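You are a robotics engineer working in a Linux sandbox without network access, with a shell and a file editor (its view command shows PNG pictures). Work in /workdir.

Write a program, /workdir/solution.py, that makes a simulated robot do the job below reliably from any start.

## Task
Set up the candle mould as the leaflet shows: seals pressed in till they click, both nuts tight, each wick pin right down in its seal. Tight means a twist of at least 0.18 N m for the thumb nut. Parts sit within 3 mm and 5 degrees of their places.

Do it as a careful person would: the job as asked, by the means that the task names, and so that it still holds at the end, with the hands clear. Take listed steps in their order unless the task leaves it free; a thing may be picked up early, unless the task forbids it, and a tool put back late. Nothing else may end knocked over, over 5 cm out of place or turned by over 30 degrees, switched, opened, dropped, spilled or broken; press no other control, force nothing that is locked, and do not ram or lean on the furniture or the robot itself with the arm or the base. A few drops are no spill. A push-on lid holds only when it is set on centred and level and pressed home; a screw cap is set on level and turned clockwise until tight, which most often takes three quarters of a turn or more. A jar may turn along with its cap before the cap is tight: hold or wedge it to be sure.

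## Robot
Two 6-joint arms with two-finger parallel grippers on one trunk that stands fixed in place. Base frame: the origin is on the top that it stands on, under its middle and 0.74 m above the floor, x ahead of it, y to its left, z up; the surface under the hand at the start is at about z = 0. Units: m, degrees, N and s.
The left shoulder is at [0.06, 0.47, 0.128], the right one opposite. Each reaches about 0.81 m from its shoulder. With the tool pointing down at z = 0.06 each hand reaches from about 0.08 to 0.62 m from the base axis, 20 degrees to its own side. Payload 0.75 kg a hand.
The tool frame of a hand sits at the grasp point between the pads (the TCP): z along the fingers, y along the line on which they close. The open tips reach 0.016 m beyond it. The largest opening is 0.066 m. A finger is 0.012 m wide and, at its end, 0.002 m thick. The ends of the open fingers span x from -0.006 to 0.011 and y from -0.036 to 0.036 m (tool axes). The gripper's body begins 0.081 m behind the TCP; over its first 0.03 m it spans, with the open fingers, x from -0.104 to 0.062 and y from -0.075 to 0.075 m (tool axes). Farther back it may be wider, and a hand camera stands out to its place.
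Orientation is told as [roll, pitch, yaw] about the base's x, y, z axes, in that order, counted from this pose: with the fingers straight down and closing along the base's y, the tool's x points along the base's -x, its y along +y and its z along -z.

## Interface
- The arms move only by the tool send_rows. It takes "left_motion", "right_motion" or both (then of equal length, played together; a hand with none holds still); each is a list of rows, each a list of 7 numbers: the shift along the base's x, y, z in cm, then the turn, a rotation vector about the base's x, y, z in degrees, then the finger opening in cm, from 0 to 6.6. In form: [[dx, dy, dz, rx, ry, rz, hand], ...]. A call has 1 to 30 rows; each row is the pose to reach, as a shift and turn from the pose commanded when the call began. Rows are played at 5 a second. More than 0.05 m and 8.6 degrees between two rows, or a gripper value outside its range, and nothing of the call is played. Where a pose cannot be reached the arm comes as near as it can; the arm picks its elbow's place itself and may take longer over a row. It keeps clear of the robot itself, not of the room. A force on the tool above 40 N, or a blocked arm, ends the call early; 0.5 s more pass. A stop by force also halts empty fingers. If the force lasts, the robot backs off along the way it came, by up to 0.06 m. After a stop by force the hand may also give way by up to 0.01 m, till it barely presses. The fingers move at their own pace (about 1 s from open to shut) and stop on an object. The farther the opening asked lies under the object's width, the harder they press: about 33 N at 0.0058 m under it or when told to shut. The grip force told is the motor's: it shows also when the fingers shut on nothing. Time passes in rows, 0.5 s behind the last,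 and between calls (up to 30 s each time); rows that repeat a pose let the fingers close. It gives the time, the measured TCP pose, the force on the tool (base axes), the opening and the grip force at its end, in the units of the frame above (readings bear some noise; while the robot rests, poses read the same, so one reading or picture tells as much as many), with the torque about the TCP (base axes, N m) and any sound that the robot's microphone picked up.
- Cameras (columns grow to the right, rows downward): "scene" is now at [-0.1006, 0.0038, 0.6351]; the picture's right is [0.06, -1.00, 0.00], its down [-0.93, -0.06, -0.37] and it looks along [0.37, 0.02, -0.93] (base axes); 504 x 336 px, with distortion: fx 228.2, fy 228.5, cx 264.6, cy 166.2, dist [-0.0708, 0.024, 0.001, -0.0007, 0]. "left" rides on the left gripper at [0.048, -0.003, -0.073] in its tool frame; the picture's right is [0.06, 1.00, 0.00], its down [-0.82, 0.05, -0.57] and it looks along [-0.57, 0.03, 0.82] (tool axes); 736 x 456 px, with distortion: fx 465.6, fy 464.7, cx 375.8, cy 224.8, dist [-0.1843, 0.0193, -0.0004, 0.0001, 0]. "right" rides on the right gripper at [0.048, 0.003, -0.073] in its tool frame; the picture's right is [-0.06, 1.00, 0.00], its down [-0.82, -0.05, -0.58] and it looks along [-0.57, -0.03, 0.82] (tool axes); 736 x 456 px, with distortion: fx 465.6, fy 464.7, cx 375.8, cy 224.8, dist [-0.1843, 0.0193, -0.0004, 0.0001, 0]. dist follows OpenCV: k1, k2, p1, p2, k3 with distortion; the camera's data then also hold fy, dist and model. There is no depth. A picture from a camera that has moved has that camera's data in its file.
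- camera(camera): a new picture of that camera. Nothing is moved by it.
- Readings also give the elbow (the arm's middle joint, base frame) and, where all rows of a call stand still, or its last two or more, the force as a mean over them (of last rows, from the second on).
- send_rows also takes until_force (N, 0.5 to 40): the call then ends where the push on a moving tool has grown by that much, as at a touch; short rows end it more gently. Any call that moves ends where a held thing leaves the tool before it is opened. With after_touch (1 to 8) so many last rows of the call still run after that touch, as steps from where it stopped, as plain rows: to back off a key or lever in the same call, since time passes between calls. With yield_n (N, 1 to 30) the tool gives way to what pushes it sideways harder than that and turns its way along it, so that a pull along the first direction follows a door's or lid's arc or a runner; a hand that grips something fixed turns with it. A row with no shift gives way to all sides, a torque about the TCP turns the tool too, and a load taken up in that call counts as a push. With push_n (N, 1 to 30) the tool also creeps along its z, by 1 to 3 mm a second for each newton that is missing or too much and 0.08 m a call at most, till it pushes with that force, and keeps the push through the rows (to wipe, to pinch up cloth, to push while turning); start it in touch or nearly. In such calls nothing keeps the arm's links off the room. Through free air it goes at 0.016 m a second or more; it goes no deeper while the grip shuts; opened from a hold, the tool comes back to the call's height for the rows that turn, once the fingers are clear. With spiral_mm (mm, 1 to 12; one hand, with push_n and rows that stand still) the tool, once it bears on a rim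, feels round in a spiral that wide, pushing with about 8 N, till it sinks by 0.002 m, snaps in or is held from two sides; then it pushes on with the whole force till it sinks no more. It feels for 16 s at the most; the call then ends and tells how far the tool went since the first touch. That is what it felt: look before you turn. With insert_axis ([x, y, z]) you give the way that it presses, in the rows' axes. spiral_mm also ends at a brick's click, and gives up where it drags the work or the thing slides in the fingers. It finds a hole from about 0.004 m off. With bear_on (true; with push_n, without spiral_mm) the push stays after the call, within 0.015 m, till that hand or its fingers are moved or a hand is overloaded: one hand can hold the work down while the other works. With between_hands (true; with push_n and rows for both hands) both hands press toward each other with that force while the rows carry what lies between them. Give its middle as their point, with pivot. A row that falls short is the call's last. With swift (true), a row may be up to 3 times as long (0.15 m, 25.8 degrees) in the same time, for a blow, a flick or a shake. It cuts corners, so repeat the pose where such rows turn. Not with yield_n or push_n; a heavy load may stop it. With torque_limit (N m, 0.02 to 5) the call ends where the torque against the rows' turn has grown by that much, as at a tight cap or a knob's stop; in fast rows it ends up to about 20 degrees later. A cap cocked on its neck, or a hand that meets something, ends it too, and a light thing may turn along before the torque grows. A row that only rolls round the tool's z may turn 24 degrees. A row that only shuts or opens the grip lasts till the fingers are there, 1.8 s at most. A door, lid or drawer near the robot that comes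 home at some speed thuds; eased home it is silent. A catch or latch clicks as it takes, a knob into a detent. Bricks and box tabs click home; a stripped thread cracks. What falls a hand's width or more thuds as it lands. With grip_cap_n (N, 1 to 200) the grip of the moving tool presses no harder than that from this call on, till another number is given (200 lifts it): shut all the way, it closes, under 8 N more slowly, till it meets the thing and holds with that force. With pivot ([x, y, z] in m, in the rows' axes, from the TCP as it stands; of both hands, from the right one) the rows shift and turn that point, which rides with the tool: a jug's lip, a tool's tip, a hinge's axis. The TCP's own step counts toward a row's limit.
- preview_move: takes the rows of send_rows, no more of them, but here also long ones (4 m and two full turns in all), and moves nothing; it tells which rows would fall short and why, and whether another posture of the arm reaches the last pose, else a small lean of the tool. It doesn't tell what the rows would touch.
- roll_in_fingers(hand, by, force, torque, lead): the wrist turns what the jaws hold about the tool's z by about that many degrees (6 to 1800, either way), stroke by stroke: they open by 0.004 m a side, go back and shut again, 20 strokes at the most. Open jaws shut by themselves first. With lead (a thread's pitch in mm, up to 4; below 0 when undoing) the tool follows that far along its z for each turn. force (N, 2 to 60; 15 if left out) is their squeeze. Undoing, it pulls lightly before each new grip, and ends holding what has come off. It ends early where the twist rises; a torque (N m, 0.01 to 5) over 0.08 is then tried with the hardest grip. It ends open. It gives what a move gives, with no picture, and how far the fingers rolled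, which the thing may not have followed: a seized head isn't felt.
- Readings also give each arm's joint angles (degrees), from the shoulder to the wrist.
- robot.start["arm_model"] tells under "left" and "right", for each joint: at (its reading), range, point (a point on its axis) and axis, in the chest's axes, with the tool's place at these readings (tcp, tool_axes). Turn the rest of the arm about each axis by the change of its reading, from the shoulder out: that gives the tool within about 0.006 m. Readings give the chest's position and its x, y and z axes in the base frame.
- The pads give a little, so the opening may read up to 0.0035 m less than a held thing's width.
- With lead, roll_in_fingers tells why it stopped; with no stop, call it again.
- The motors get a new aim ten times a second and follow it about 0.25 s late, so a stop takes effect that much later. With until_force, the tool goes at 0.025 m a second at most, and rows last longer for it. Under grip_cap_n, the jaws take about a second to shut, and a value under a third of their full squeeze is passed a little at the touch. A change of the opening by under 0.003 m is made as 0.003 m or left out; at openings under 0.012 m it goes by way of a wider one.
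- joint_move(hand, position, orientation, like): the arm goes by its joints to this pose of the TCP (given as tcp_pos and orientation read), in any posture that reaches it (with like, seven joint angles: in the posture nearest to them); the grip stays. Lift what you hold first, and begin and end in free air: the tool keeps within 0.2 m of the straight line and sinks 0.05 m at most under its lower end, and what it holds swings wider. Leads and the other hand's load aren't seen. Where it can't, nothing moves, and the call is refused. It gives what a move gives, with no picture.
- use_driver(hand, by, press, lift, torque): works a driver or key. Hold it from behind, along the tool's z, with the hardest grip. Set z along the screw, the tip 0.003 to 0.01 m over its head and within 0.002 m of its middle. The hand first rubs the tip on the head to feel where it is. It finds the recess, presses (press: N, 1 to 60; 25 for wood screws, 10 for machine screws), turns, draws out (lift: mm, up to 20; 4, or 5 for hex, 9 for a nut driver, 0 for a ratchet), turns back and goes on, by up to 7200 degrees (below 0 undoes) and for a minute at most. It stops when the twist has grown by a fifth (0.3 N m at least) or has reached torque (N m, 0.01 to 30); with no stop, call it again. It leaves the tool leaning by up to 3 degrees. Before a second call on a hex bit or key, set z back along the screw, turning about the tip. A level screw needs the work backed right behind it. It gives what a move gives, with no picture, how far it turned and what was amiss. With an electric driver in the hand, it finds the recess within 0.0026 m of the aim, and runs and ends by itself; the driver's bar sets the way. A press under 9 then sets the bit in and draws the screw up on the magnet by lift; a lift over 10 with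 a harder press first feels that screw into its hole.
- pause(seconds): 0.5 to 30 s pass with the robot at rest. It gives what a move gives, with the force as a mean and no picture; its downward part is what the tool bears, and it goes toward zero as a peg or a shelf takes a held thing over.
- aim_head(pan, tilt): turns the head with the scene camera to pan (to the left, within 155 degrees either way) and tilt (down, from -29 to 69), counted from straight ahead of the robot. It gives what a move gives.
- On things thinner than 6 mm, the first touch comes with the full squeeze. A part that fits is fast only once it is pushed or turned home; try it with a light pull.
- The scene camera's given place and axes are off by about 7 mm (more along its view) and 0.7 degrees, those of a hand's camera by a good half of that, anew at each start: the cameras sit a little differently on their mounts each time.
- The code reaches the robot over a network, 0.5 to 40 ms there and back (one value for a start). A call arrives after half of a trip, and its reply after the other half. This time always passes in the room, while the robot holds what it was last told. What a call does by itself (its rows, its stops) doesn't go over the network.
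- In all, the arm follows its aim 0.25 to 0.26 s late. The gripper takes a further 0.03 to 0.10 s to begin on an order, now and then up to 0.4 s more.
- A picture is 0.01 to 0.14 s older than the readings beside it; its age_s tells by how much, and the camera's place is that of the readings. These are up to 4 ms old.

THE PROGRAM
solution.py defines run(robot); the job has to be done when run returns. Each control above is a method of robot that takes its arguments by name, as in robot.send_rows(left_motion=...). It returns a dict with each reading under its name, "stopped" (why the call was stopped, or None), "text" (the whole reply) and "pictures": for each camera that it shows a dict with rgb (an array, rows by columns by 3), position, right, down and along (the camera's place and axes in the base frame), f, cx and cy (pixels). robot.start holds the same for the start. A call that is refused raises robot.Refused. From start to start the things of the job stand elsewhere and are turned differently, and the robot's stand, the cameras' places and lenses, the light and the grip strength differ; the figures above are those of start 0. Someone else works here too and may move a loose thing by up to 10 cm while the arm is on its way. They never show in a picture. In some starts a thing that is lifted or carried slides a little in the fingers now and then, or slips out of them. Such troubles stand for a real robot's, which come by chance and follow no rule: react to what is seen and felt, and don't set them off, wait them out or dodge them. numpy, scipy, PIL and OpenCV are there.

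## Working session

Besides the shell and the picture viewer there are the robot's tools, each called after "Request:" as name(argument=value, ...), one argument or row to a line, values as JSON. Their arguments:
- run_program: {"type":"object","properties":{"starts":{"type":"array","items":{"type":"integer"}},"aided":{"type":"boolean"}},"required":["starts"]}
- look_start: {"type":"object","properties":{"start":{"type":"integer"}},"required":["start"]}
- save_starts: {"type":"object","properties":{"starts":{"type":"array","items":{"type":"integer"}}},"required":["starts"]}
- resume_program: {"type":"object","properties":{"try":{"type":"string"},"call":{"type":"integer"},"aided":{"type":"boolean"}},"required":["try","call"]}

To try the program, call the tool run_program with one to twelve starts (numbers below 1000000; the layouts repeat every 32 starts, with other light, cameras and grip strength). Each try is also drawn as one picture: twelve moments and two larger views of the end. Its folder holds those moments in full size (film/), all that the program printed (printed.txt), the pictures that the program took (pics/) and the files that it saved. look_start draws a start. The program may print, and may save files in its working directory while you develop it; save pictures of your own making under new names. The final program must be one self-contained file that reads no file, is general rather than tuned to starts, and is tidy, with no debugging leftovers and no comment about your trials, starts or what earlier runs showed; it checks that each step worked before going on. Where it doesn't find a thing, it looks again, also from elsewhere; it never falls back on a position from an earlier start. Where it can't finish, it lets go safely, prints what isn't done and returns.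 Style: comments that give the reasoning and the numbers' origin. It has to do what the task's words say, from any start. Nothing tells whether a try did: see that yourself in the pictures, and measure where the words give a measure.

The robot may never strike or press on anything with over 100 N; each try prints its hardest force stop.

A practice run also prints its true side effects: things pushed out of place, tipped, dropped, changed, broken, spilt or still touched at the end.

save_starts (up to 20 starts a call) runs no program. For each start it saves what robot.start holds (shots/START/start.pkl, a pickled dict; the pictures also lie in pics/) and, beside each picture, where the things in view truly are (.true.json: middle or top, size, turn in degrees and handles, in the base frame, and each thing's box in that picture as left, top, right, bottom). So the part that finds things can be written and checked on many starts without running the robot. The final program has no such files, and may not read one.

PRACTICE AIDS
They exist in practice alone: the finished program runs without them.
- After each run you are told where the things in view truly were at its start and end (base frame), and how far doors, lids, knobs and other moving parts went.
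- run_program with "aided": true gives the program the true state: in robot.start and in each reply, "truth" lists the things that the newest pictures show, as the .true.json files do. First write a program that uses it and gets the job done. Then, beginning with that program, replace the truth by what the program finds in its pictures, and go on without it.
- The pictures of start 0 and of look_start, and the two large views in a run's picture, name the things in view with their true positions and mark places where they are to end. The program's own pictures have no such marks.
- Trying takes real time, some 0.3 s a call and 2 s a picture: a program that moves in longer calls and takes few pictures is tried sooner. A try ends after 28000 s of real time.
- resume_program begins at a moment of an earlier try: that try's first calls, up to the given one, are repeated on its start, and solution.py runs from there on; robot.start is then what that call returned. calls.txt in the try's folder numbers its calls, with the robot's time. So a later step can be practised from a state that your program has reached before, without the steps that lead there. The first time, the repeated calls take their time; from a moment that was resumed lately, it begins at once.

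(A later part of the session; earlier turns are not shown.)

```bash
cd /workdir && cat src/m8_bench.py
```

```text
# ---------------------------------------------------------------------------
# Knowing the table
# ---------------------------------------------------------------------------

# A true fit has a support of 0.6 to 0.9, a chance one about 0.3.
BORNE_OUT = 0.45
# The kinds in the order in which they are searched for: the plainest first.
KINDS = ("pan", "bridge", "seal", "pin", "tube", "nut")


def sizes(*values):
    """Three lengths in millimetres and three angles in degrees, as a twist."""
    return np.array(values) * ([MM] * 3 + [DEG] * 3)


def fit_parts(view, parts, others, frame, sigma, spread, reaches=(6, 4, 3, 2), favour=0.0):
    """Fits parts as one body, leaving their poses as they are. A coarse search may lock onto
    the wrong one of two parallel edges, so the parts are also tried where they are expected;
    that fit is kept unless the other's support is higher by `favour`."""
    edges = edges_in(view, parts, others)[0]
    wide, *near = (Fit(view, edges, frame, sigma + 1e-6, spread * share, reaches) for share in (1, 0.15)[:1 + spread.any()])
    return near[0] if near and near[0].support + favour > wide.support else wide


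class Bench:
    """The robot, and what it knows of the things on the table."""

    def __init__(self, robot):
        self.link = Link(robot)
        self.arms = [Arm(self.link, hand) for hand in SHOULDER]
        self.base, self.leaflet, self.block = Part("base"), Part("leaflet"), Part("block")
        self.kit = [Part(kind, size) for kind in ("seal", "tube") for size in range(3)]
        self.kit += [Part(kind) for kind in ("pan", "bridge", "nut", "nut", "pin", "pin", "pin")]
        self.head_mount, self.neighbours, self.area = np.eye(4), [], None

    def standing(self, *but):
        return [p for p in [self.base, self.leaflet, self.block] + self.kit
                if p.pose is not None and not p.held and p not in but]

    def mould(self, *but):
        return [p for p in self.standing(*but) if p is self.base or p.placed]

    def room(self, *but, beside=None):
        """A part that has not been found may stand anywhere."""
        floor = max([p.height + 5 * MM for p in self.kit if p.pose is None], default=0)
        other = [arm_balls(arm) for arm in self.arms if beside and arm is not beside]
        return Room(self.standing(*but), self.neighbours + other, floor)

    # ----- getting about

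    def drive(self, arm, goal):
        """Straight up out of a tight place, across, and straight down to the joint angles."""
        room, body = self.room(beside=arm), arm.body()
        out, down = room.way_up(arm, arm.q(), body), room.way_up(arm, goal, body)[::-1]
        # At half the pace the arm strays half as far.
        for pace in (1, 0.5):
            corners = room.route(arm, out[-1], down[0], body, MARGIN * pace)
            if corners:
                return arm.move(out[1:] + arm.spaced(corners, pace) + down[1:])
        raise Trouble(f"the {arm.hand} arm has no clear way")

    def park(self, arm):
        """Straight ahead of its shoulder the arm is clear of the other and of the head's view."""
        q = arm.reach(pose(FINGERS_DOWN, (0.3, SHOULDER[arm.hand][1], 0.32)))
        if np.abs(arm.q() - q).max() > 10 * DEG:
            self.drive(arm, q)

    def make_way_for(self, arm):
        for other in self.arms:
            if other is not arm:
                self.park(other)

    def go(self, arm, goal):
        self.make_way_for(arm)
        self.drive(arm, goal)

    # ----- looking

    def picture(self, camera):
        return self.link.call("camera", camera=camera)["pictures"][camera]

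    def look(self, arm):
        view = View(self.picture(arm.hand), arm.tool() @ arm.mount)
        view.block_balls(np.vstack([POLE] + [arm_balls(a)[:10 if a is arm else None] for a in self.arms]))
        hide_fingers(view, arm.tool(), arm.read("opening"))
        view.arm, view.q_read = arm, arm.q_read()
        NOTE("view", arm.hand, view.pose, arm.tool())  # DEV
        return view

    def overview(self):
        picture = self.picture("scene")
        axes = Rotation.from_matrix(np.array([picture[name] for name in ("right", "down", "along")]).T)
        view = View(picture, pose(axes.as_matrix(), picture["position"]) @ self.head_mount, 7 * MM)
        view.block_balls(np.vstack([POLE] + [arm_balls(arm) for arm in self.arms]))
        NOTE("view", "scene", view.pose, None)  # DEV
        return view

    def vantages(self, arm, target, distance, leans):
        """(joint angles, lean, camera place) from which the arm's camera sees the target a little
        above the middle of its picture, clear of the fingers."""
        room, found = self.room(), []
        ease = np.array([4, 5, 15, 30, 10, 8]) * DEG
        for azimuth, lean in itertools.product(range(0, 360, 20), leans):
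            R = leaning(azimuth * DEG, lean * DEG)
            tool = pose(R, target - apply(pose(R) @ arm.mount, distance * np.array([0, -0.15, 1])))
            q, eye = arm.reach(tool), apply(tool, arm.mount[:3, 3])
            if (q is not None and (leeway(arm.hand, q) > ease).all() and room.clearance(arm, q, Body(OPEN)) > 0.025
                    and not hidden(target[None], eye, [self.leaflet]).any()):
                found.append((q, lean, eye))
        return found

    def look_at(self, target, distance, leans, dislike=lambda lean, eye: 0):
        """Takes an empty hand to the vantage that is least disliked and least far to go."""
        options = [(dislike(lean, eye) + 0.3 * norm(q - arm.q()), arm, q)
                   for arm in self.arms if not arm.load for q, lean, eye in self.vantages(arm, target, distance, leans)]
        if not options:
            return None
        _, arm, q = min(options, key=lambda option: option[0])
        arm.opening = OPEN
        self.go(arm, q)
        return self.look(arm)

    # ----- the first survey

    def find_from_head(self, part):
        """For the big things. The head is turned only if they don't show."""
        for arm in self.arms:
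            self.park(arm)
        for pan, tilt in ((0, 58), (15, 50), (-15, 50), (0, 66)):
            self.link.call("aim_head", pan=pan, tilt=tilt)
            view, trial = self.overview(), Part(part.kind)
            view.slack = 12 * MM
            search([trial], [view], [], np.abs(TABLE[..., 1]) < 0.4, 0)
            if trial.pose is not None:
                return trial.pose
        raise Trouble(f"the {part.name} is not to be seen")

    def calibration_poses(self, arm):
        """Vantages on the base, each chosen to tell most about the errors that those before it
        leave open (the joints' offsets and the base's place)."""
        target = apply(self.base.pose, (0, 0, 0.03))
        options = [q for distance in (0.24, 0.3) for q, _, _ in self.vantages(arm, target, distance, range(-60, 21, 15))]
        noise = sizes(0.5, 0.5, 0.5, 0.15, 0.15, 0.15)[:, None]
        rows = [np.c_[jacobian(arm.shoulder, q, target), np.eye(6)[:, [0, 1, 5]]] / noise for q in options]
        known = np.diag(np.array([2 * DEG] * 6 + [0.01, 0.01, 2 * DEG]) ** -2)
        while options:
            k = int(np.argmax([np.linalg.slogdet(known + J.T @ J)[1] for J in rows]))
            known = known + rows[k].T @ rows.pop(k)
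            yield options.pop(k)

    def calibrate_on(self, views):
        """Fits the base in each view, first from afar (the hands may be 4 cm and 12 degrees off
        their readings), then closely. Returns the sightings that agree."""
        passes = ([(sizes(40, 40, 0, 0, 0, 12), (16, 12, 9)), (np.zeros(6), (12, 8, 6, 4))],
                  [(sizes(8, 8, 0, 0, 0, 2), (9, 6, 4, 3))], [(np.zeros(6), (4, 3, 2, 2))])
        for stages in passes:
            sightings = []
            for view in views:
                seen = copy.copy(self.base)
                for spread, reaches in stages:
                    fit = fit_parts(view, [seen], [], seen.pose, sizes(20, 20, 20, 3, 3, 3), spread, reaches)
                    seen.pose = fit.motion @ seen.pose
                if fit.count > 60:
                    sightings.append(Sighting(view.arm, view.q_read, inverse(view.pose) @ seen.pose, fit))
            self.base.pose = calibrate(self.arms, sightings, self.base.pose)
            for view in views:
                view.pose = view.arm.tool(view.q_read + view.arm.offset) @ view.arm.mount
        NOTE("calibration", [(s.arm.hand, s.misfit, s.support) for s in sightings], [(a.offset, a.shoulder, a.mount) for a in self.arms], self.base.pose)  # DEV
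        return [s for s in sightings if s.misfit < 2.5 and s.support > BORNE_OUT]

    def calibrate_arms(self):
        """Five good views an arm put the hands within about 0.5 mm and 0.15 degrees."""
        views, agreeing, poses = [], [], {arm: self.calibration_poses(arm) for arm in self.arms}
        for _ in range(4):
            lacking = {arm: 5 - sum(s.arm is arm for s in agreeing) for arm in self.arms}
            if max(lacking.values()) <= 0:
                return views
            for arm in self.arms:
                for q in itertools.islice(poses[arm], max(lacking[arm], 0)):
                    self.go(arm, q)
                    views.append(self.look(arm))
            agreeing = self.calibrate_on(views)
        if min(sum(s.arm is arm for s in agreeing) for arm in self.arms) < 4:
            raise Trouble("the views of the base do not agree")
        return views

    def survey(self):
        start = self.link.latest
        for arm in self.arms:
            arm.take_charge()
        for arm in self.arms:
            self.park(arm)
            fit_mount(arm, [(start["pictures"][arm.hand], start[f"{arm.hand}_opening"]),
                            (self.picture(arm.hand), arm.read("opening"))])
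        self.leaflet.pose = self.find_from_head(self.leaflet)
        self.base.pose = self.find_from_head(self.base)
        # The kit is laid out within half a metre of the base. Beyond that, on the right, stands
        # other work, which is kept clear of as a block 11 cm high.
        x, y = self.base.pose[:2, 3]
        self.area = (np.abs(TABLE[..., 0] - x) < 0.36) & (np.abs(TABLE[..., 1] - y) < 0.53)
        for foot in SHOULDER.values():
            self.area &= np.linalg.norm(TABLE[..., :2] - foot[:2], axis=2) > 0.11
        self.area &= np.linalg.norm(TABLE - (-0.02, 0, 0), axis=2) > 0.06
        self.neighbours = [Box((-200, 300), (-800, -515), (0, 110)).balls(0.02) + (x, y, 0, 0)]
        views = self.calibrate_arms()

        # The base, now well known, shows how the head's camera sits on its mount.
        for arm in self.arms:
            self.park(arm)
        view = self.overview()
        fit = fit_parts(view, [self.base], [], view.pose, sizes(7, 7, 12, 0.7, 0.7, 0.7), sizes(25, 25, 0, 0, 0, 0))
        if fit.support > BORNE_OUT:
            self.head_mount = inverse(twist(fit.x))
            view.pose = view.pose @ self.head_mount
            self.leaflet.pose = appraise(self.leaflet, self.leaflet.pose, [view], [])[2]
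        self.find(self.kit, views + [view], self.area)

        # The pins' block is the colour of the table; it lies under them.
        pins = np.array([p.pose[:2, 3] for p in self.kit if p.kind == "pin"])
        along = np.linalg.svd(pins - pins.mean(0))[2][0]
        self.block.pose = upright(*pins.mean(0), np.arctan2(along[1], along[0]))

    # ----- finding things

    def blind_spot(self, views, area, visited):
        """The middle of the largest part of the area that no view shows well."""
        behind = apply(inverse(self.leaflet.pose), TABLE)
        area = area & ((behind[..., 1] < -0.02) | (np.abs(behind[..., 0]) > 0.22))
        for foot in (*SHOULDER.values(), (-0.12, 0)):
            area = area & (np.linalg.norm(TABLE[..., :2] - foot[:2], axis=2) > 0.13)
        lack = cv2.blur(area * np.exp(-2 * plan_view(views, "red", 0.04, [self.leaflet])[1]), (61, 61)) * area
        for spot in visited:
            lack *= np.linalg.norm(TABLE - spot * (1, 1, 0), axis=2) > 0.1
        return TABLE[np.unravel_index(lack.argmax(), lack.shape)] + 0.04 * UP

    def find(self, parts, views, area, fallen=False):
        """Searches the views, and looks at likely and ill-seen places till the parts are found."""
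        visited = []
        while True:
            hints = []
            for kind in KINDS:
                wanted = [p for p in parts if p.kind == kind and p.pose is None]
                if wanted:
                    known = self.standing(*[self.block] * (kind == "pin"))
                    hints += search(wanted, views, known, area, 0.5, 1 + len(visited), fallen)
            missing = [p.name for p in parts if p.pose is None]
            NOTE("find", missing, hints, [(p.name, p.pose) for p in self.standing()])  # DEV
            if not missing:
                return
            if len(visited) == 14:
                raise Lost(f"not found: {', '.join(missing)}")
            hints = [h for h in hints if all(norm(h - spot) > 0.04 for spot in visited)]
            visited.append(hints[0] if hints else self.blind_spot(views, area, visited))
            # At a lean of -35 degrees the camera looks straight down.
            view = self.look_at(visited[-1], 0.36, range(-55, 6, 10), lambda lean, eye: abs(lean + 30) / 15)
            views = views + [view] * (view is not None)

    def find_again(self, part):
        """Only new pictures count for a thing that has been moved or dropped."""
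        last, part.pose = (self.base if part.pose is None else part).middle(), None
        for arm in self.arms:
            self.park(arm)
        views = [self.overview(), self.look_at(last * (1, 1, 0), 0.36, range(-55, 6, 10), lambda lean, eye: abs(lean + 30) / 15)]
        near = np.linalg.norm(TABLE[..., :2] - last[:2], axis=2) < 0.15
        self.find([part], [view for view in views if view], self.area | near, fallen=True)
        if part.kind in ("seal", "nut") and not lying(part.pose):
            self.tell_way_up(part)

    def tell_way_up(self, part):
        """From above, a seal or a nut looks much the same upside down; at a slant it doesn't."""
        target, others = part.middle(), self.standing(part)
        view = self.look_at(target, 0.22, range(-15, 26, 10),
                            lambda lean, eye: abs(lean - 5) / 12 + 5 * hidden(target[None], eye, others, 12 * MM)[0])
        ways = [appraise(part, upright(*target[:2]) @ part.resting(tilt), [view], others) for tilt in (0, 180) if view]
        NOTE("way up", [way[:2] for way in ways])  # DEV
        support, _, at = max(ways, key=lambda way: way[0], default=(0, 0, None))
        if support > BORNE_OUT:
            part.pose = at

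    def find_below(self, pin):
        """A pin that has left the fingers over a hole may have stayed in it at any height. Returns
        its pose if so. The look goes across the row of holes, to keep the other pins aside."""
        target, row, found = apply(pin.pose, 0.08 * UP), self.base.pose[:3, 0], [(0, None)]
        view = self.look_at(target, 0.28, range(-5, 26, 10), lambda lean, eye: abs(lean - 10) / 15 + 20 * abs((eye - target) @ row))
        for height in np.arange(pin.pose[2, 3], 0, -16 * MM) if view else ():
            seen = copy.copy(pin)
            seen.pose = upright(*pin.pose[:2, 3], 0, height)
            fit = fit_parts(view, [seen], self.standing(pin), pose(p=apply(seen.pose, pin.mark)), sizes(3, 3, 8, 2, 2, 0),
                            sizes(8, 8, 10, 0, 0, 0))
            NOTE("below", height, fit.support, fit.count, fit.x)  # DEV
            found.append((fit.support, shifted(seen.pose, fit.x[:3])))
        support, at = max(found, key=lambda item: item[0])
        return at if support > BORNE_OUT + 0.1 else None

    def shift_mould(self, motion):
        for part in self.mould():
            part.pose = motion @ part.pose

    def view_mould(self, but=None, apart_from=None):
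        """Looks at the mould from 0.26 m, broadside and at a slant if it can, and brings its place up
        to date; a part in doubt is left out of that if the rest shows well enough. Returns the
        view and how it shows the mould displaced, or None if it doesn't show it there."""
        def dislike(lean, eye):
            side = apply(inverse(self.base.pose), eye)
            again = 0 if apart_from is None else 3 * (norm(eye - apart_from.pose[:3, 3]) < 0.1)
            return ((lean - 5) / 18) ** 2 + 1.5 * abs(side[0]) / norm(side[:2]) + again

        height = max(p.pose[2, 3] + p.height * (p is not self.base) for p in self.mould())
        view = self.look_at(apply(self.base.pose, (0, 0, height / 2)), 0.26 + height / 3, range(-25, 26, 10), dislike)
        if view is None:
            raise Trouble("no hand can look at the mould")
        for parts in (self.mould(but), self.mould()):
            # Under the pan, little shows of the base but the two edges of its front, which look alike.
            fit = fit_parts(view, parts, self.standing(), self.base.pose, sizes(5, 5, 1, 0.1, 0.1, 3), sizes(10, 10, 0, 0, 0, 4),
                            favour=0.15 * (but is not None and but.kind == "pan"))
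            NOTE("mould", fit.x, fit.support, fit.count)  # DEV
            if fit.support > BORNE_OUT:
                break
        else:
            return view, None
        # A shift under a millimetre is more likely the arm's error than the mould's.
        share = 1 if norm(fit.x[:2]) + 0.1 * abs(fit.x[5]) > 1.2 * MM else 0.3
        moved = self.base.pose @ twist(share * fit.x * (1, 1, 0, 0, 0, 1)) @ inverse(self.base.pose)
        self.shift_mould(moved)
        return view, fit.motion @ inverse(moved)

    def find_mould(self):
        found = self.find_from_head(self.base)
        self.shift_mould(found @ inverse(self.base.pose))
        if self.view_mould()[1] is None:
            raise Trouble("the mould is not where the head's camera showed it")
```

```bash
cd /workdir && sed -n 1,420p src/m9_job.py
```

```text
# ---------------------------------------------------------------------------
# The job
# ---------------------------------------------------------------------------

# For each kind: the height of its underside where it can first touch the mould, the height at
# which it is let go, and the push in N that seats it. A nut comes to rest where the thread
# begins. A pin is let go 14 mm high, where the fingers still clear the bridge, and then pushed down.
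WAY_IN = {"seal": (BASE_TOP, SEAT_Z["seal"], 6), "tube": (43 * MM, SEAT_Z["tube"], 8),
          "pan": (POST_TOP, SEAT_Z["pan"], 6), "bridge": (POST_TOP, SEAT_Z["bridge"], 6),
          "nut": (POST_TOP, 146.5 * MM, 2), "pin": (139 * MM, 40 * MM, 0)}
HOVER = 15 * MM
# How far a part is pushed at a time, and the x that leaves it some 4 cm from the table's rear edge.
SHOVE, TABLE_REAR = 55 * MM, -0.06
# A part is set down on the table by aiming this high and pressing; the soft joints give the rest.
LANDING = 2 * MM
# How far to the side a leaning gripper reaches from its fingertips.
ELBOW_ROOM = 0.16
# Six turns of 1.25 mm bring a nut down on the bridge. One nut alone would lever the stack up and
# prise the seals out, so the two are tightened by turns, through these twists in N m. They are
# readings, which include 0.05 of the wrist's friction; the third thus gives the 0.18 asked for,
# and the last a margin, if the pads don't slip first (at 0.33 to 0.45, by the grip's strength).
NUT_PITCH = 1.25 * MM
NUT_TWISTS = (0.12, 0.18, 0.24, 0.3)
WIDEST_ROLL = 160 * DEG
# Where to aim, in mm, when a part has failed to go in. x is the way that the hand's camera
# looks, along which it judges least well.
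SECOND_AIMS = [(0, 0), (0, 0), (1.2, 0), (-1.2, 0), (0, 0), (0, 1.2), (0, -1.2), (2.5, 0), (-2.5, 0)]


def nut_height(nut):
    return WAY_IN["nut"][1] - NUT_PITCH * nut.turned / (2 * np.pi)


class NutHold:
    """A hand at a nut on its post. `axis` is where the post stands as this arm reckons, `rolls` the
    range of the last joint that keeps clear of the other hand."""

    def __init__(self, arm, nut, axis, rolls):
        self.arm, self.nut, self.axis, self.rolls, self.twist = arm, nut, axis, rolls, 0.0

    def loosen_grip(self):
        """The twist is taken off the wrist before the fingers open."""
        if self.arm.opening == 0:
            self.arm.roll(-self.arm.lag()[5])
            self.arm.set_fingers(38 * MM)

    def grip_anew(self):
        """The fingertips stay 3.5 mm above the nut's underside, and so above the bridge."""
        arm, height = self.arm, self.nut.pose[2, 3]
        q = joints_for(arm.shoulder, pose(FINGERS_DOWN, (*self.axis, height + 19.5 * MM)))
        self.loosen_grip()
        # Swinging back, the open fingers only have to miss the nut and the bridge.
        arm.settle(arm.tool(np.r_[q[:5], arm.q()[5]]), (0, 0, 10 * MM), 0.8 * MM + 0.3 * (height - SEAT_Z["nut"]))
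        arm.roll(self.rolls[0] - arm.q()[5])
        arm.settle(arm.tool(np.r_[q[:5], arm.q()[5]]), (0, 0, 10 * MM), 0.6 * MM)
        arm.set_fingers(0)
        if abs(arm.read("opening") - 26.5 * MM) > 3 * MM:
            raise Trouble("the fingers did not close on the nut")

    def turn(self, angle, **options):
        """Turns by the angle, or as far as the wrist goes. Returns False if it was stopped."""
        arm, nut = self.arm, self.nut
        if arm.opening > 0 or arm.q()[5] > self.rolls[1] - 12 * DEG:
            self.grip_anew()
        begun = arm.q()[5]
        free = arm.roll(min(angle, self.rolls[1] - begun), **options)
        nut.turned += arm.q()[5] - begun
        nut.pose[2, 3] = max(nut_height(nut), SEAT_Z["nut"])
        NOTE("stroke", arm.hand, nut_height(nut), nut.turned, arm.read("torque"), arm.read("opening"))  # DEV
        if nut_height(nut) < SEAT_Z["nut"] - 2 * MM:
            raise Trouble("a nut does not get tight")
        return free

    def run_down(self, above):
        """One long stroke toward a height above the bridge. Returns False if the nut is there
        already or meets resistance."""
        way = (nut_height(self.nut) - SEAT_Z["nut"] - above) / NUT_PITCH * 2 * np.pi
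        return way > 10 * DEG and self.turn(way, torque_limit=0.2)

    def tighten(self, step):
        if not self.run_down(0.3 * MM):
            self.turn(step)
            # A reading's noise is 0.03 N m, so it is smoothed.
            self.twist += (-self.arm.tool(self.arm.q_read())[:3, 2] @ self.arm.read("torque") - self.twist) / 2


class Plan:
    """pick is None for a part already in hand. If not final, place is a spot on the table at
    which the part changes hands or grips."""

    def __init__(self, cost, pick, place, final):
        self.cost, self.pick, self.place, self.final = cost, pick, place, final


class Job(Bench):

    def __init__(self, robot):
        super().__init__(robot)
        # An extra cost for each (part, arm, lean) that has been tried, so that no plan repeats for ever.
        self.shunned = collections.Counter()
        self.verdicts = {}

    # ----- planning

    def allowed(self, station):
        """The controller keeps the arm off the robot by rules of its own, so it is asked."""
        if station.key not in self.verdicts:
            self.make_way_for(station.arm)
            self.verdicts[station.key] = station.arm.allows(station.arm.reach(station.tool))
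        return self.verdicts[station.key]

    def free_spots(self, part, tilt, room, goal):
        """Poses at which the part could be set down with this tilt, those on its way to the goal first.
        A fallen part is left room for the leaning hand."""
        places, stance = TABLE[::14, ::14][self.area[::14, ::14]], part.resting(tilt)
        for other in self.standing(part):
            if tilt_of(other.pose) > 45 * DEG:
                places = places[np.linalg.norm(places - apply(other.pose, other.mark), axis=1) > ELBOW_ROOM]
        detour = [norm(p - part.pose[:3, 3]) + 1.5 * norm(p - goal[:3, 3]) for p in places]
        for place in places[np.argsort(detour)]:
            for yaw in [0] if part.round and not tilt else range(0, 360, 30):
                if place[0] > 0.08 and room.has_space(apply(stance, part.corners), upright(*place[:2], yaw * DEG)):
                    yield upright(*place[:2], yaw * DEG) @ stance

    def plan(self, part, x, aside=False):
        """The easiest way to get the part to its seat, x along the base."""
        entry, release, _ = WAY_IN[part.kind]
        goal, room = self.base.pose @ upright(x, 0, 0, release), self.room(part)

        def usable(hands, at, rise, taking):
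            found = {(arm, grip): best_station(arm, grip, part, at, room, grip.wide if taking else grip.loose, rise)
                     for arm, grip in hands}
            for (arm, grip), station in found.items():
                if station:
                    station.cost += self.shunned[part, arm, grip.lean]
            return {hand: station for hand, station in found.items() if station and self.verdicts.get(station.key, True)}

        def pairs(picks, places, final):
            return sorted((Plan(hand[1].cost + place.cost + (picks[hand].cost if picks[hand] else 0), picks[hand], place, final)
                           for hand, place in places.items() if hand in picks), key=lambda plan: plan.cost)

        def holds(hands):
            held = {(arm, arm.grip): None for arm in self.arms if arm.load is part}
            return held or usable(hands, part.pose, LIFT, True)

        def onward(spot):
            """The costs of the ways from a spot to the seat."""
            if part.kind == "pin" or not lying(spot):
                return [plan.cost for plan in pairs(usable(seats, spot, LIFT, True), seats, True)]
            righting = [grip for grip in turning_grips(part) if abs(grip.lean) <= 60]
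            return [10 + pick.cost for pick in usable(itertools.product(self.arms, righting), spot, LIFT, True).values()]

        def relays(picks, tilt):
            picks, found = {hand: pick for hand, pick in picks.items() if abs(abs(hand[1].lean) - tilt) <= 60}, []
            for spot in self.free_spots(part, tilt, room, goal) if picks else []:
                rest = onward(spot)
                for plan in pairs(picks, usable(picks, raised(spot, LANDING), LIFT, False), False)[:3] if rest else []:
                    plan.cost += min(rest) + 5
                    found.append(plan)
                if len(found) > 20:
                    break
            return found

        rise = entry - release + HOVER
        seats = usable(itertools.product(self.arms, grips_of(part)), goal, rise, False)
        picks = holds(seats)
        plans = [] if aside else pairs(picks, usable(picks, goal, rise, False) if part.held else seats, True)
        # A cost over 10 means gaps of a few millimetres; a change of grip is safer than that.
        if not (plans and (plans[0].cost < 10 or part.kind == "pin")):
            seats = dict(sorted(seats.items(), key=lambda item: item[1].cost + item[0][1].cost)[:8])
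            fallen = tilt_of(part.pose) > 45 * DEG and part.kind in FALLEN
            grips = turning_grips(part) if fallen and part.kind != "pin" else grips_of(part, relay=True)
            picks = holds(itertools.product(self.arms, grips))
            more = [] if part.kind == "pin" else relays(picks, 0)
            if fallen and min([plan.cost for plan in more], default=np.inf) > 20:
                more += relays(picks, FALLEN[part.kind][0][0])
            plans = sorted(plans + more, key=lambda plan: plan.cost)
        for plan in plans[:20]:
            if (plan.pick is None or self.allowed(plan.pick)) and self.allowed(plan.place):
                return plan
        raise NoGrip(f"no grip gets the {part.name} to its seat")

    # ----- taking up

    def lookout(self, pick):
        """Above the part and, if the fingers lean forward, back far enough for the camera to see it."""
        arm, room = pick.arm, self.room()
        pinch, backward = apply(pick.tool, PINCH), np.cross(pick.tool[:3, 1], -UP)
        options = []
        for up, back in itertools.product((LIFT, 0.065, 0.09), (0, 0.02, 0.04, 0.06)):
            tool = shifted(pick.tool, up * UP + back * backward)
            q, ray = arm.reach(tool), apply(inverse(tool @ arm.mount), pinch)
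            if q is not None:
                # The picture's upper edge is at a slope of 0.5.
                unseen = max(-ray[1] / ray[2] - 0.25, 0)
                tight = max(10 * MM - room.clearance(arm, q, Body(pick.grip.wide)), 0)
                options.append((up + back + unseen + 20 * tight, q))
        return min(options, key=lambda option: option[0])[1]

    def measure(self, part, view, play=2):
        """The pose at which a close view shows a part, or None if it isn't there. Its height is
        taken as known within `play` millimetres."""
        found = []
        for flip in (0,) if part.round else (0, np.pi):
            seen = copy.copy(part)
            seen.pose = part.pose @ pose(about_z(flip))
            turning = 5 if lying(part.pose) else 0 if part.round else 3
            for spread in (sizes(9, 9, 1.5 * play, 0, 0, turning), np.zeros(6)):
                frame = pose(p=apply(seen.pose, part.height * UP))
                fit = fit_parts(view, [seen], self.standing(part), frame, sizes(5, 5, play, 0, 0, turning), spread)
                seen.pose = fit.motion @ seen.pose
            found.append((fit.support, seen.pose))
            NOTE("measure", part.name, flip, fit.support, fit.count, seen.pose, part.pose)  # DEV
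        support, at = max(found, key=lambda item: item[0])
        return at if support > BORNE_OUT else None

    def take(self, part, pick):
        arm, grip = pick.arm, pick.grip
        arm.opening = grip.wide
        self.go(arm, self.lookout(pick))
        seen, before = self.measure(part, self.look(arm)), part.pose
        if seen is None:
            self.find_again(part)
            raise Moved(f"the {part.name} was not where it had been seen")
        # A height that seems wrong is the arm's error, so it counts for this grip alone.
        part.pose = raised(seen, before[2, 3] - seen[2, 3])
        q = arm.reach(part.pose @ inverse(before) @ pick.tool)
        if q is None or norm(gap(before, seen)[3:]) > 1 or self.room(part).clearance(arm, q, Body(grip.wide)) < MM:
            raise Trouble(f"the {part.name} needs another grip")
        at = seen @ inverse(before) @ pick.part_pose
        tool = at @ grip.pose
        arm.glide(raised(tool, LIFT))
        arm.move(arm.line(raised(tool, 12 * MM), 10 * MM) + arm.line(tool, 4 * MM, raised(tool, 12 * MM)))
        arm.settle(tool, PINCH, 0.7 * MM)
        arm.set_fingers(0)
        # The pads give by up to 3.5 mm, and a seal squashes by an eighth.
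        short = grip.width - arm.read("opening")
        NOTE("grip", part.name, short, arm.read("grip_force"), at, arm.tool())  # DEV
        if not -2 * MM < short < 4 * MM + grip.width / 6 * (part.kind == "seal"):
            arm.set_fingers(grip.wide)
            self.withdraw(arm)
            last = part.middle()
            self.find_again(part)
            raise (Moved if norm(part.middle() - last) > 5 * MM else Trouble)(f"the fingers did not close on the {part.name}")
        arm.load, arm.grip, arm.grasp, part.held = part, copy.copy(grip), inverse(at) @ arm.tool(), True
        if apply(before, part.corners)[:, 2].min() < 2 * MM:
            arm.glide(raised(tool, LIFT), 6 * MM)
        else:
            self.draw_out(arm, raised(tool, max(LIFT, 0.01 * (len(self.room().way_up(arm, arm.q(), arm.body())) - 1))))

    def draw_out(self, arm, goal):
        """Lifts a part that stands in something. A pin may wedge in its hole; put back and gripped anew, it comes free."""
        part, start = arm.load, arm.tool()
        if not arm.ease(goal):
            arm.ease(start)
            self.let_go(arm, arm.tool() @ inverse(arm.grasp))
            self.withdraw(arm)
            raise Trouble(f"the {part.name} sticks")

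    # ----- setting down

    def fit_grasp(self, arm, view):
        """How the part sits in the fingers: much as it was taken, unless it has clearly slid along
        the pads or swung about them."""
        part, tool = arm.load, arm.tool()
        if part.kind == "seal":
            part.squash = min(1, (arm.read("opening") + 0.5 * MM) / (2 * part.r - 5.4 * MM))
        swing = 0.7 if part.kind in ("seal", "tube") else 2
        found = []
        for bonus, sigma, spread in ((0.1, sizes(1.5, 1, 1.5, 1, swing, 1), sizes(3, 1.5, 3, 0, 0, 0)),
                                     (0.0, sizes(6, 1, 6, 1, 8, 1), sizes(12, 1.5, 12, 0, 16, 0))):
            part.pose = tool @ inverse(arm.grasp)
            for _ in range(1 + (not bonus)):
                fit = fit_parts(view, [part], [], tool @ pose(p=PINCH), sigma, spread)
                part.pose, spread = fit.motion @ part.pose, spread / 6
            found.append((fit.support + bonus, part.pose))
            NOTE("grasp", part.name, fit.support, fit.count, untwist(inverse(tool @ pose(p=PINCH)) @ part.pose @ arm.grasp @ pose(p=PINCH)), part.pose)  # DEV
        support, part.pose = max(found, key=lambda item: item[0])
        if support < BORNE_OUT:
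            part.pose = tool @ inverse(arm.grasp)
        if part.kind == "pin":
            # The camera looks along the shaft, so only the tip tells how far the pin has swung.
            frame = pose(tool[:3, :3], apply(part.pose, 123 * MM * UP))
            fit = Fit(view, edges_in(view, [part], [])[0][2:], frame, sizes(0, 0, 0, 0, 5, 0) + 1e-6, sizes(0, 0, 0, 0, 7, 0))
            NOTE("tip", fit.support, fit.count, fit.x[4] / DEG)  # DEV
            if fit.support > BORNE_OUT:
                part.pose = fit.motion @ part.pose
                part.pose = fit_parts(view, [part], [], frame, sizes(1, 1, 1, 1, 1, 1), np.zeros(6), (2, 2)).motion @ part.pose
            NOTE("grasp", part.name, fit.support, fit.count, untwist(inverse(tool @ pose(p=PINCH)) @ part.pose @ arm.grasp @ pose(p=PINCH)), part.pose)  # DEV
        arm.grasp = arm.grip.pose = inverse(part.pose) @ tool

    def hover(self, place):
        """Carries the part to above its place and looks at it there. A pin is held beside the
        bridge, on the side away from the camera, so that its tip shows against the pan."""
        arm, across = place.arm, self.base.pose[:3, 1]
        tool = raised(place.part_pose @ arm.grasp, place.rise)
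        if arm.load.kind == "pin":
            tool = shifted(tool, 14 * MM * across * np.sign(across @ (place.part_pose - tool @ arm.mount)[:3, 3]))
        q = joints_for(arm.shoulder, tool)
        if q is None:
            raise Trouble(f"out of the {arm.hand} arm's reach")
        self.go(arm, q)
        view = self.look(arm)
        self.fit_grasp(arm, view)
        return view

    def has_swung(self, arm):
        before = arm.grasp
        self.fit_grasp(arm, self.look(arm))
        return abs(untwist(inverse(before) @ arm.grasp)[4]) > 1.5 * DEG

    def lower(self, arm, at, entry, push):
        """Lowers the held part to the pose `at`. It is lined up 4 mm above `entry`, the height over
        that pose at which it can first touch, and goes on in stages so that it never bears hard
        on something that blocks it. Returns whether it got down."""
        part, tool = arm.load, at @ arm.grasp
        if arm.reach(tool) is None or self.room(part).clearance(arm, arm.reach(tool), Body(arm.grip.width)) < -MM:
            raise Trouble(f"the {part.name} sits too badly in the fingers")
        above = raised(tool, entry + 4 * MM)
        arm.glide(above, 5 * MM)
        arm.settle(above, inverse(arm.grasp)[:3, 3], 0.4 * MM, 0.04 if part.round else 0.09)
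        for stage, height in enumerate(np.arange(entry - (8 if part.round else 6) * MM, 4 * MM, -22 * MM)):
            done = arm.follow(arm.line(raised(tool, height), 3 * MM))
            NOTE("stage", part.name, height, gap(raised(tool, height), arm.tool()), arm.read("force"))  # DEV
            if not done or arm.tool()[2, 3] > tool[2, 3] + height + 4 * MM:
                return False
            # Caught on one post, a long part doesn't stop the arm: it swings in the fingers, and jams lower down.
            if stage == 0 and not part.round and self.has_swung(arm):
                return False
        done = arm.press(tool, -push * UP)
        NOTE("stage", part.name, 0, gap(tool, arm.tool()), arm.read("force"))  # DEV
        return done and arm.tool()[2, 3] < tool[2, 3] + 3.5 * MM

    def withdraw(self, arm):
        """Straight up till the fingers are free to open or shut."""
        path = max((self.room().way_up(arm, arm.q(), Body(opening)) for opening in (0, OPEN)), key=len)[1:]
        if path:
            arm.move(arm.line(arm.tool(path[0]), 4 * MM) + path[1:])

    def let_go(self, arm, at):
        """The push is taken off first, or the hand would drop as the fingers open."""
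        part = arm.load
        arm.follow([arm.q()], hold=0)
        arm.set_fingers(arm.grip.loose)
        arm.load, part.held, part.pose, part.squash = None, False, at, 1.0

    def put_down(self, place):
        self.hover(place)
        self.lower(place.arm, place.part_pose, 4 * MM, 4)
        self.let_go(place.arm, raised(place.part_pose, -apply(place.part_pose, place.arm.load.corners)[:, 2].min()))
        self.withdraw(place.arm)

    def mould_is_gone(self):
        support, weight, at = appraise(self.base, self.base.pose, [self.overview()], self.standing())
        NOTE("gone", support, weight, gap(self.base.pose, at))  # DEV
        return weight > 0.05 and (support < 0.3 or norm(gap(self.base.pose, at)[:2]) > 6 * MM)

    def put_in(self, place, misses):
        """Brings the held part into the mould. Returns False if it didn't go in and is back above."""
        arm, part = place.arm, place.arm.load
        entry, release, push = WAY_IN[part.kind]
        view = self.hover(place)
        if part.kind == "nut" and (np.hypot(*apply(inverse(arm.grasp), 8 * MM * UP)[:2]) > 2 * MM or tilt_of(arm.grasp) < 176 * DEG):
            raise Askew("the nut is not on the axis of the hand's roll")
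        frame = raised(place.part_pose, entry - release)
        fit = fit_parts(view, self.mould(), self.standing() + [part], frame, sizes(1.5, 1.5, 0.7, 0.05, 0.05, 0.4),
                        sizes(4, 4, 0, 0, 0, 1))
        NOTE("local", part.name, fit.support, fit.count, gap(frame, fit.motion @ frame))  # DEV
        seen = fit.support > BORNE_OUT and fit.count > 30
        if not seen and self.mould_is_gone():
            self.find_mould()
            raise Moved("the mould has been moved")
        at = (fit.motion if seen else np.eye(4)) @ place.part_pose
        at = at @ pose(p=MM * np.r_[SECOND_AIMS[misses % len(SECOND_AIMS)], 0])
        heard = len(self.link.sounds)
        down = self.lower(arm, at, entry - release, push)
        if part.kind == "seal":
            for harder in (16, 24) if down else ():
                if "snap" not in self.link.sounds[heard:]:
                    arm.press(at @ arm.grasp, -harder * UP)
                    NOTE("stage", part.name, -harder * MM, gap(at @ arm.grasp, arm.tool()), arm.read("force"))  # DEV
            down = "snap" in self.link.sounds[heard:]
        if down and (part.kind != "nut" or self.start_thread(arm)):
            return True
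        self.draw_out(arm, raised(at @ arm.grasp, place.rise))
        return False

    # ----- the nuts

    def start_thread(self, arm):
        """Turns a nut that rests on its post by a third of a turn and tries it with a light pull.
        One that holds gives by 0.6 mm at most; a loose one rises by 2 to 7 mm, as the joints' friction lets it."""
        angle = min(120 * DEG, 165 * DEG - arm.aim[5])
        begun = arm.aim[5]
        free = arm.roll(angle, torque_limit=0.2)
        tool = arm.tool()
        arm.press(tool, 4 * UP)
        NOTE("pull", gap(tool, arm.tool())[:3], arm.read("force"))  # DEV
        holds = free and arm.tool()[2, 3] < tool[2, 3] + 1.2 * MM
        if arm.aim is None:
            arm.take_charge()
        if holds:
            arm.load.turned = angle
        else:
            arm.roll(begun - arm.aim[5])
        return holds

    def leave_on_post(self, arm, nut, x):
        """Runs a nut down to near the bridge now, while the other hand is away and the wrist has
        its whole range."""
        hold = NutHold(arm, nut, (arm.tool() @ inverse(arm.grasp))[:2, 3], (-WIDEST_ROLL, WIDEST_ROLL))
        self.let_go(arm, self.base.pose @ upright(x, 0, 0, nut_height(nut)))
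        nut.placed = True
        try:
            while hold.run_down(0.8 * MM):
                pass
        finally:
            hold.loosen_grip()
            self.withdraw(arm)
```

```bash
cd /workdir && sed -n 420,720p src/m9_job.py
```

```text
    def gauge(self, nut):
        """A nut whose thread took late stands higher than its turns tell, and the other would bear
        alone. A view shows that to 0.3 mm but may mistake an edge, so two have to agree."""
        high = list(itertools.takewhile(lambda excess: excess > 0.7 * MM, self.excess_heights(nut)))
        if len(high) == 2:
            nut.pose = raised(nut.pose, min(high))
            nut.turned = (WAY_IN["nut"][1] - nut.pose[2, 3]) / NUT_PITCH * 2 * np.pi

    def straddle(self, arm, nut):
        """Brings a hand's fingers round a nut, its bulky side turned from the other post."""
        outward = nut.pose[:2, 3] - self.base.pose[:2, 3]
        q = joints_for(arm.shoulder, pose(leaning(np.arctan2(outward[1], outward[0]), 0), nut.pose[:3, 3] + 45 * MM * UP))
        rolls = np.clip(q[5] + np.array([-100, 100]) * DEG, -WIDEST_ROLL, WIDEST_ROLL)
        arm.opening = 44 * MM
        self.drive(arm, np.r_[q[:5], np.clip(q[5], *rolls)])
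        seen = self.measure(nut, self.look(arm), 0.4)
        if seen is None:
            raise Trouble("a nut is not to be seen on its post")
        arm.glide(pose(arm.tool()[:3, :3], (*seen[:2, 3], nut.pose[2, 3] + 23 * MM)), 5 * MM)
        return NutHold(arm, nut, seen[:2, 3], rolls)

    def tighten_nuts(self):
        """Each hand takes a nut. Both are brought to each twist before either goes on to the next."""
        nuts = sorted((p for p in self.kit if p.kind == "nut"), key=lambda p: -p.pose[1, 3])
        for _ in range(3):
            holds = []
            try:
                for nut in nuts:
                    self.gauge(nut)
                self.make_way_for(self.arms[0])
                for arm, nut in zip(self.arms, nuts):
                    holds.append(self.straddle(arm, nut))
                for asked in NUT_TWISTS:
                    # From one twist to the next is about five steps; more at the end is slipping.
                    for _ in range(12 if asked == NUT_TWISTS[-1] else 200):
                        for hold in holds:
                            if hold.twist < asked:
                                hold.tighten((6 if asked == NUT_TWISTS[0] else 2) * DEG)
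                    NOTE("level", asked, [hold.twist for hold in holds])  # DEV
                if min(hold.twist for hold in holds) > NUT_TWISTS[-2]:
                    return
            except Trouble as trouble:
                print(f"nuts: {trouble}")
                NOTE("trouble", str(trouble))  # DEV
            finally:
                for hold in holds:
                    hold.loosen_grip()
                for hold in holds:
                    self.withdraw(hold.arm)
        raise Trouble("the nuts could not be tightened")

    # ----- checking

    def check_mould(self):
        if self.view_mould()[1] is None:
            self.find_mould()

    def excess_heights(self, part):
        """How much higher than its pose in the mould the part is, as seen from one place and then
        from another. A view that doesn't show it there gives nothing."""
        view = None
        for _ in range(2):
            view, displaced = self.view_mould(part, view)
            if displaced is None:
                self.find_mould()
                continue
            seen = copy.copy(part)
            seen.pose = displaced @ part.pose
            fit = fit_parts(view, [seen], self.standing(part), pose(p=seen.middle()), sizes(0.8, 0.8, 6, 0.3, 0.3, 0.3),
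                            sizes(1.5, 1.5, 12, 0, 0, 0))
            NOTE("seated", part.name, fit.support, fit.count, fit.x)  # DEV
            if fit.support > BORNE_OUT:
                yield fit.x[2]

    def poke(self, part, excess):
        """Pushes a part that stands high in the mould down with the shut fingertips, 3 mm at a time
        so as not to bear hard on it if it sticks."""
        room = self.room(part)
        options = [best_station(arm, poke, part, part.pose, room, 0, 25 * MM) for arm in self.arms for poke in pokes_of(part)]
        options = sorted(filter(None, options), key=lambda s: s.cost + s.grip.cost + norm(s.arm.tool()[:3, 3] - s.tool[:3, 3]) * 4)
        station = next((s for s in options[:6] if self.allowed(s)), None)
        if station is None:
            raise Trouble(f"no finger gets at the {part.name}")
        arm, above = station.arm, raised(station.tool, excess + 14 * MM)
        arm.opening = 0
        self.go(arm, arm.reach(above) if arm.reach(above) is not None else arm.reach(raised(station.tool, 25 * MM)))
        arm.settle(raised(station.tool, excess + 5 * MM), TIPS, 0.7 * MM)
        for height in [*np.arange(excess - 2 * MM, MM, -3 * MM), 0]:
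            arm.press(raised(station.tool, height), -2 * UP, 1.5 * MM)
            NOTE("poke", gap(station.tool, arm.tool()), arm.read("force"))  # DEV
            if arm.tool()[2, 3] > station.tool[2, 3] + height + 2.5 * MM:
                break
        arm.glide(above)

    def check_seat(self, part):
        """A pin mostly drops into the hole in its seal, but may stay on the funnel above it and
        then gets a push. Whatever still does not sit right counts as loose again."""
        excess = next(self.excess_heights(part), None)
        for _ in range(2):
            if part.kind == "pin" and excess is not None and excess > 1.8 * MM:
                self.poke(part, excess)
                excess = next(self.excess_heights(part), None)
        # Nothing can sit too low; a little of that is the error of a steep view.
        if excess is not None and -5 * MM < excess < 2.5 * MM:
            return
        part.placed = False
        if excess is None:
            self.find_again(part)
        else:
            part.pose = raised(part.pose, excess)
        raise Trouble(f"the {part.name} does not sit right")

    # ----- the leaflet's steps

    def seat(self, part, x):
        return self.base.pose @ upright(x, 0, 0, SEAT_Z[part.kind])

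    def recover(self, arm, x):
        """Looks for the held part if it has left the fingers; first in its seat, if it was over that."""
        self.link.call("pause", seconds=1.5)
        if arm.read("opening") > arm.grip.width * 0.6:
            return
        part, arm.load = arm.load, None
        part.pose, part.held, part.squash = arm.tool() @ inverse(arm.grasp), False, 1.0
        print(f"The {part.name} has slipped out of the fingers.")
        seat, stuck = self.seat(part, x), self.find_below(part) if part.kind == "pin" else None
        if stuck is not None and norm(gap(stuck, seat)[:3]) > 15 * MM:
            part.pose = stuck
        elif norm(gap(part.pose, seat)[:2]) < 8 * MM:
            part.pose, part.placed = seat, True
        else:
            self.find_again(part)

    def leave_in_mould(self, arm, part, x):
        seat = self.seat(part, x)
        # A pin may not have gone all the way down.
        self.let_go(arm, raised(seat, 8 * MM * (part.kind == "pin")))
        part.placed = True
        try:
            self.withdraw(arm)
        finally:
            part.pose = seat

    def shove(self, part, x):
        """Pushes a seal or a nut to where a grip gets at it, or else away from the arm's column. A push
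        needs less room than a grip, as the hand may be rolled any way. Returns False if there is none."""
        here, room, others, options = part.pose, self.room(), self.room(part), []
        arm = min(self.arms, key=lambda arm: norm(arm.shoulder[:3, 3] - here[:3, 3]))
        for azimuth in range(0, 360, 15):
            shift = SHOVE * about_z(azimuth * DEG)[:, 0]
            tools = pushes(arm, part, shift, room, others) if here[0, 3] + shift[0] > TABLE_REAR else []
            try:
                part.pose = shifted(here, shift)
                options += [(self.plan(part, x).cost, shift, tools)] if tools else []
            except NoGrip:
                gain = shift @ (here - arm.shoulder)[:3, 3] / norm((here - arm.shoulder)[:2, 3]) / SHOVE
                options += [(100 - gain, shift, tools)] if gain > 0.8 else []
            finally:
                part.pose = here
        for _, shift, tools in sorted(options, key=lambda option: option[0]):
            self.make_way_for(arm)
            for tool in tools[:10]:
                if all(arm.allows(arm.reach(M)) for M in (tool, shifted(tool, shift))):
                    NOTE("shove", arm.hand, shift, tool)  # DEV
                    arm.opening = 0
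                    self.go(arm, arm.reach(raised(tool, LIFT)))
                    arm.glide(tool, 5 * MM)
                    arm.glide(shifted(tool, shift), 3 * MM)
                    part.pose = shifted(here, shift)
                    arm.glide(raised(shifted(tool, 0.8 * shift), 10 * MM), 4 * MM)
                    self.withdraw(arm)
                    self.find_again(part)
                    return True
        return False

    def make_room_for(self, part, x):
        """Shifts the nearest loose neighbour of a part that no grip gets at, or else the part itself."""
        distances = {p: norm(p.middle() - apply(part.pose, part.mark)) for p in self.kit
                     if p is not part and not p.placed and p.kind != "pin"}
        for other in sorted(distances, key=distances.get):
            if distances[other] < ELBOW_ROOM:
                try:
                    plan = self.plan(other, SOCKET_X[other.size] if other.r else POST_X * (other.kind == "nut"), True)
                except NoGrip:
                    continue
                self.take(other, plan.pick)
                return self.put_down(plan.place)
        if not (part.kind in ("seal", "nut") and self.shove(part, x)):
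            raise Lost(f"the {part.name} can't be got at")

    def install(self, part, x):
        misses, baffled, aside = 0, 0, False
        for _ in range(30):
            plan = None
            try:
                for arm in self.arms:
                    if arm.load:
                        self.recover(arm, x)
                    if arm.load and (arm.load is not part or baffled > 2):
                        baffled = 0
                        self.set_aside(arm)
                for missing in [p for p in self.kit if p.pose is None]:
                    self.find_again(missing)
                if baffled > 2:
                    baffled = 0
                    self.make_room_for(part, x)
                if not part.placed:
                    plan = self.plan(part, x, aside and part.held)
                    NOTE("plan", part.name, plan.cost, plan.final, plan.place.arm.hand, plan.place.grip.lean, plan.place.part_pose)  # DEV
                    aside, baffled = False, 0
                    if plan.pick:
                        self.take(part, plan.pick)
                    if not plan.final:
                        self.put_down(plan.place)
                        self.shunned[part, plan.place.arm, plan.place.grip.lean] += 1
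                        continue
                    if not self.put_in(plan.place, misses):
                        misses += 1
                        aside = misses % 4 == 0 and part.kind != "pin"
                        if misses % 2 == 0:
                            self.check_mould()
                        continue
                    (self.leave_on_post if part.kind == "nut" else self.leave_in_mould)(plan.place.arm, part, x)
                # A nut that has been screwed on has been tried by pulling on it.
                return part.turned or self.check_seat(part)
            except Lost:
                raise
            except Trouble as trouble:
                print(f"{part.name}: {trouble}")
                NOTE("trouble", str(trouble))  # DEV
                if plan and not isinstance(trouble, (Moved, Askew)):
                    self.shunned[part, plan.place.arm, plan.place.grip.lean] += 3
                aside = isinstance(trouble, Askew)
                baffled += isinstance(trouble, NoGrip)
        raise Trouble(f"the {part.name} could not be put in")

    def easiest(self, jobs):
        costs = []
        for job in jobs if len(jobs) > 1 else []:
            try:
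                costs.append(self.plan(*job).cost)
            except Trouble:
                costs.append(np.inf)
            if costs[-1] < 3:
                break
        return jobs[int(np.argmin(costs or [0]))]

    def step(self, kind):
        """One step of the leaflet. Within it, whatever is easiest goes first, which also makes
        room for the rest."""
        while True:
            loose = [p for p in self.kit if p.kind == kind and not p.placed]
            if not loose:
                return
            filled = [apply(inverse(self.base.pose), p.middle())[0] for p in self.kit if p.kind == kind and p.placed]
            empty = [x for x in {"nut": (-POST_X, POST_X), "pin": SOCKET_X[::-1]}.get(kind, (0,))
                     if all(abs(x - other) > 0.02 for other in filled)]
            # The hand comes from the small end with the pins, so the far ones go in first.
            jobs = [(p, x) for p in loose for x in ([SOCKET_X[p.size]] if p.r else empty[:1 if kind == "pin" else 2])]
            self.install(*self.easiest(jobs))

    def set_aside(self, arm):
        """Puts what a hand still holds on the table, lying if it can't stand. The fingertips reach
        4 mm beyond a pin's head."""
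        part, room = arm.load, self.room()
        tilt = FALLEN[part.kind][0][0] if part.kind == "pin" or abs(arm.grip.lean) > 60 else 0
        for spot in itertools.islice(self.free_spots(part, tilt, room, arm.tool()), 200):
            at = raised(spot, LANDING + 4 * MM * (part.kind == "pin"))
            place = best_station(arm, arm.grip, part, at, room, arm.grip.loose, LIFT)
            if place and self.allowed(place):
                return self.put_down(place)
        raise Trouble(f"there is no place to put the {part.name} down")

    def clear_hands(self):
        for arm in self.arms:
            try:
                if arm.load:
                    self.set_aside(arm)
                self.park(arm)
            except Trouble as trouble:
                print(f"The {arm.hand} hand is not clear: {trouble}.")


def run(robot):
    job = Job(robot)
    steps = ["survey", "seal", "tube", "pan", "bridge", "nut", "tightening", "pin"]
    try:
        while steps:
            {"survey": job.survey, "tightening": job.tighten_nuts}.get(steps[0], lambda: job.step(steps[0]))()
            steps.pop(0)
        print("The mould is set up.")
    except Trouble as trouble:
        print(f"Stopped: {trouble}. Steps not done: {', '.join(steps)}.")
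    job.clear_hands()
```

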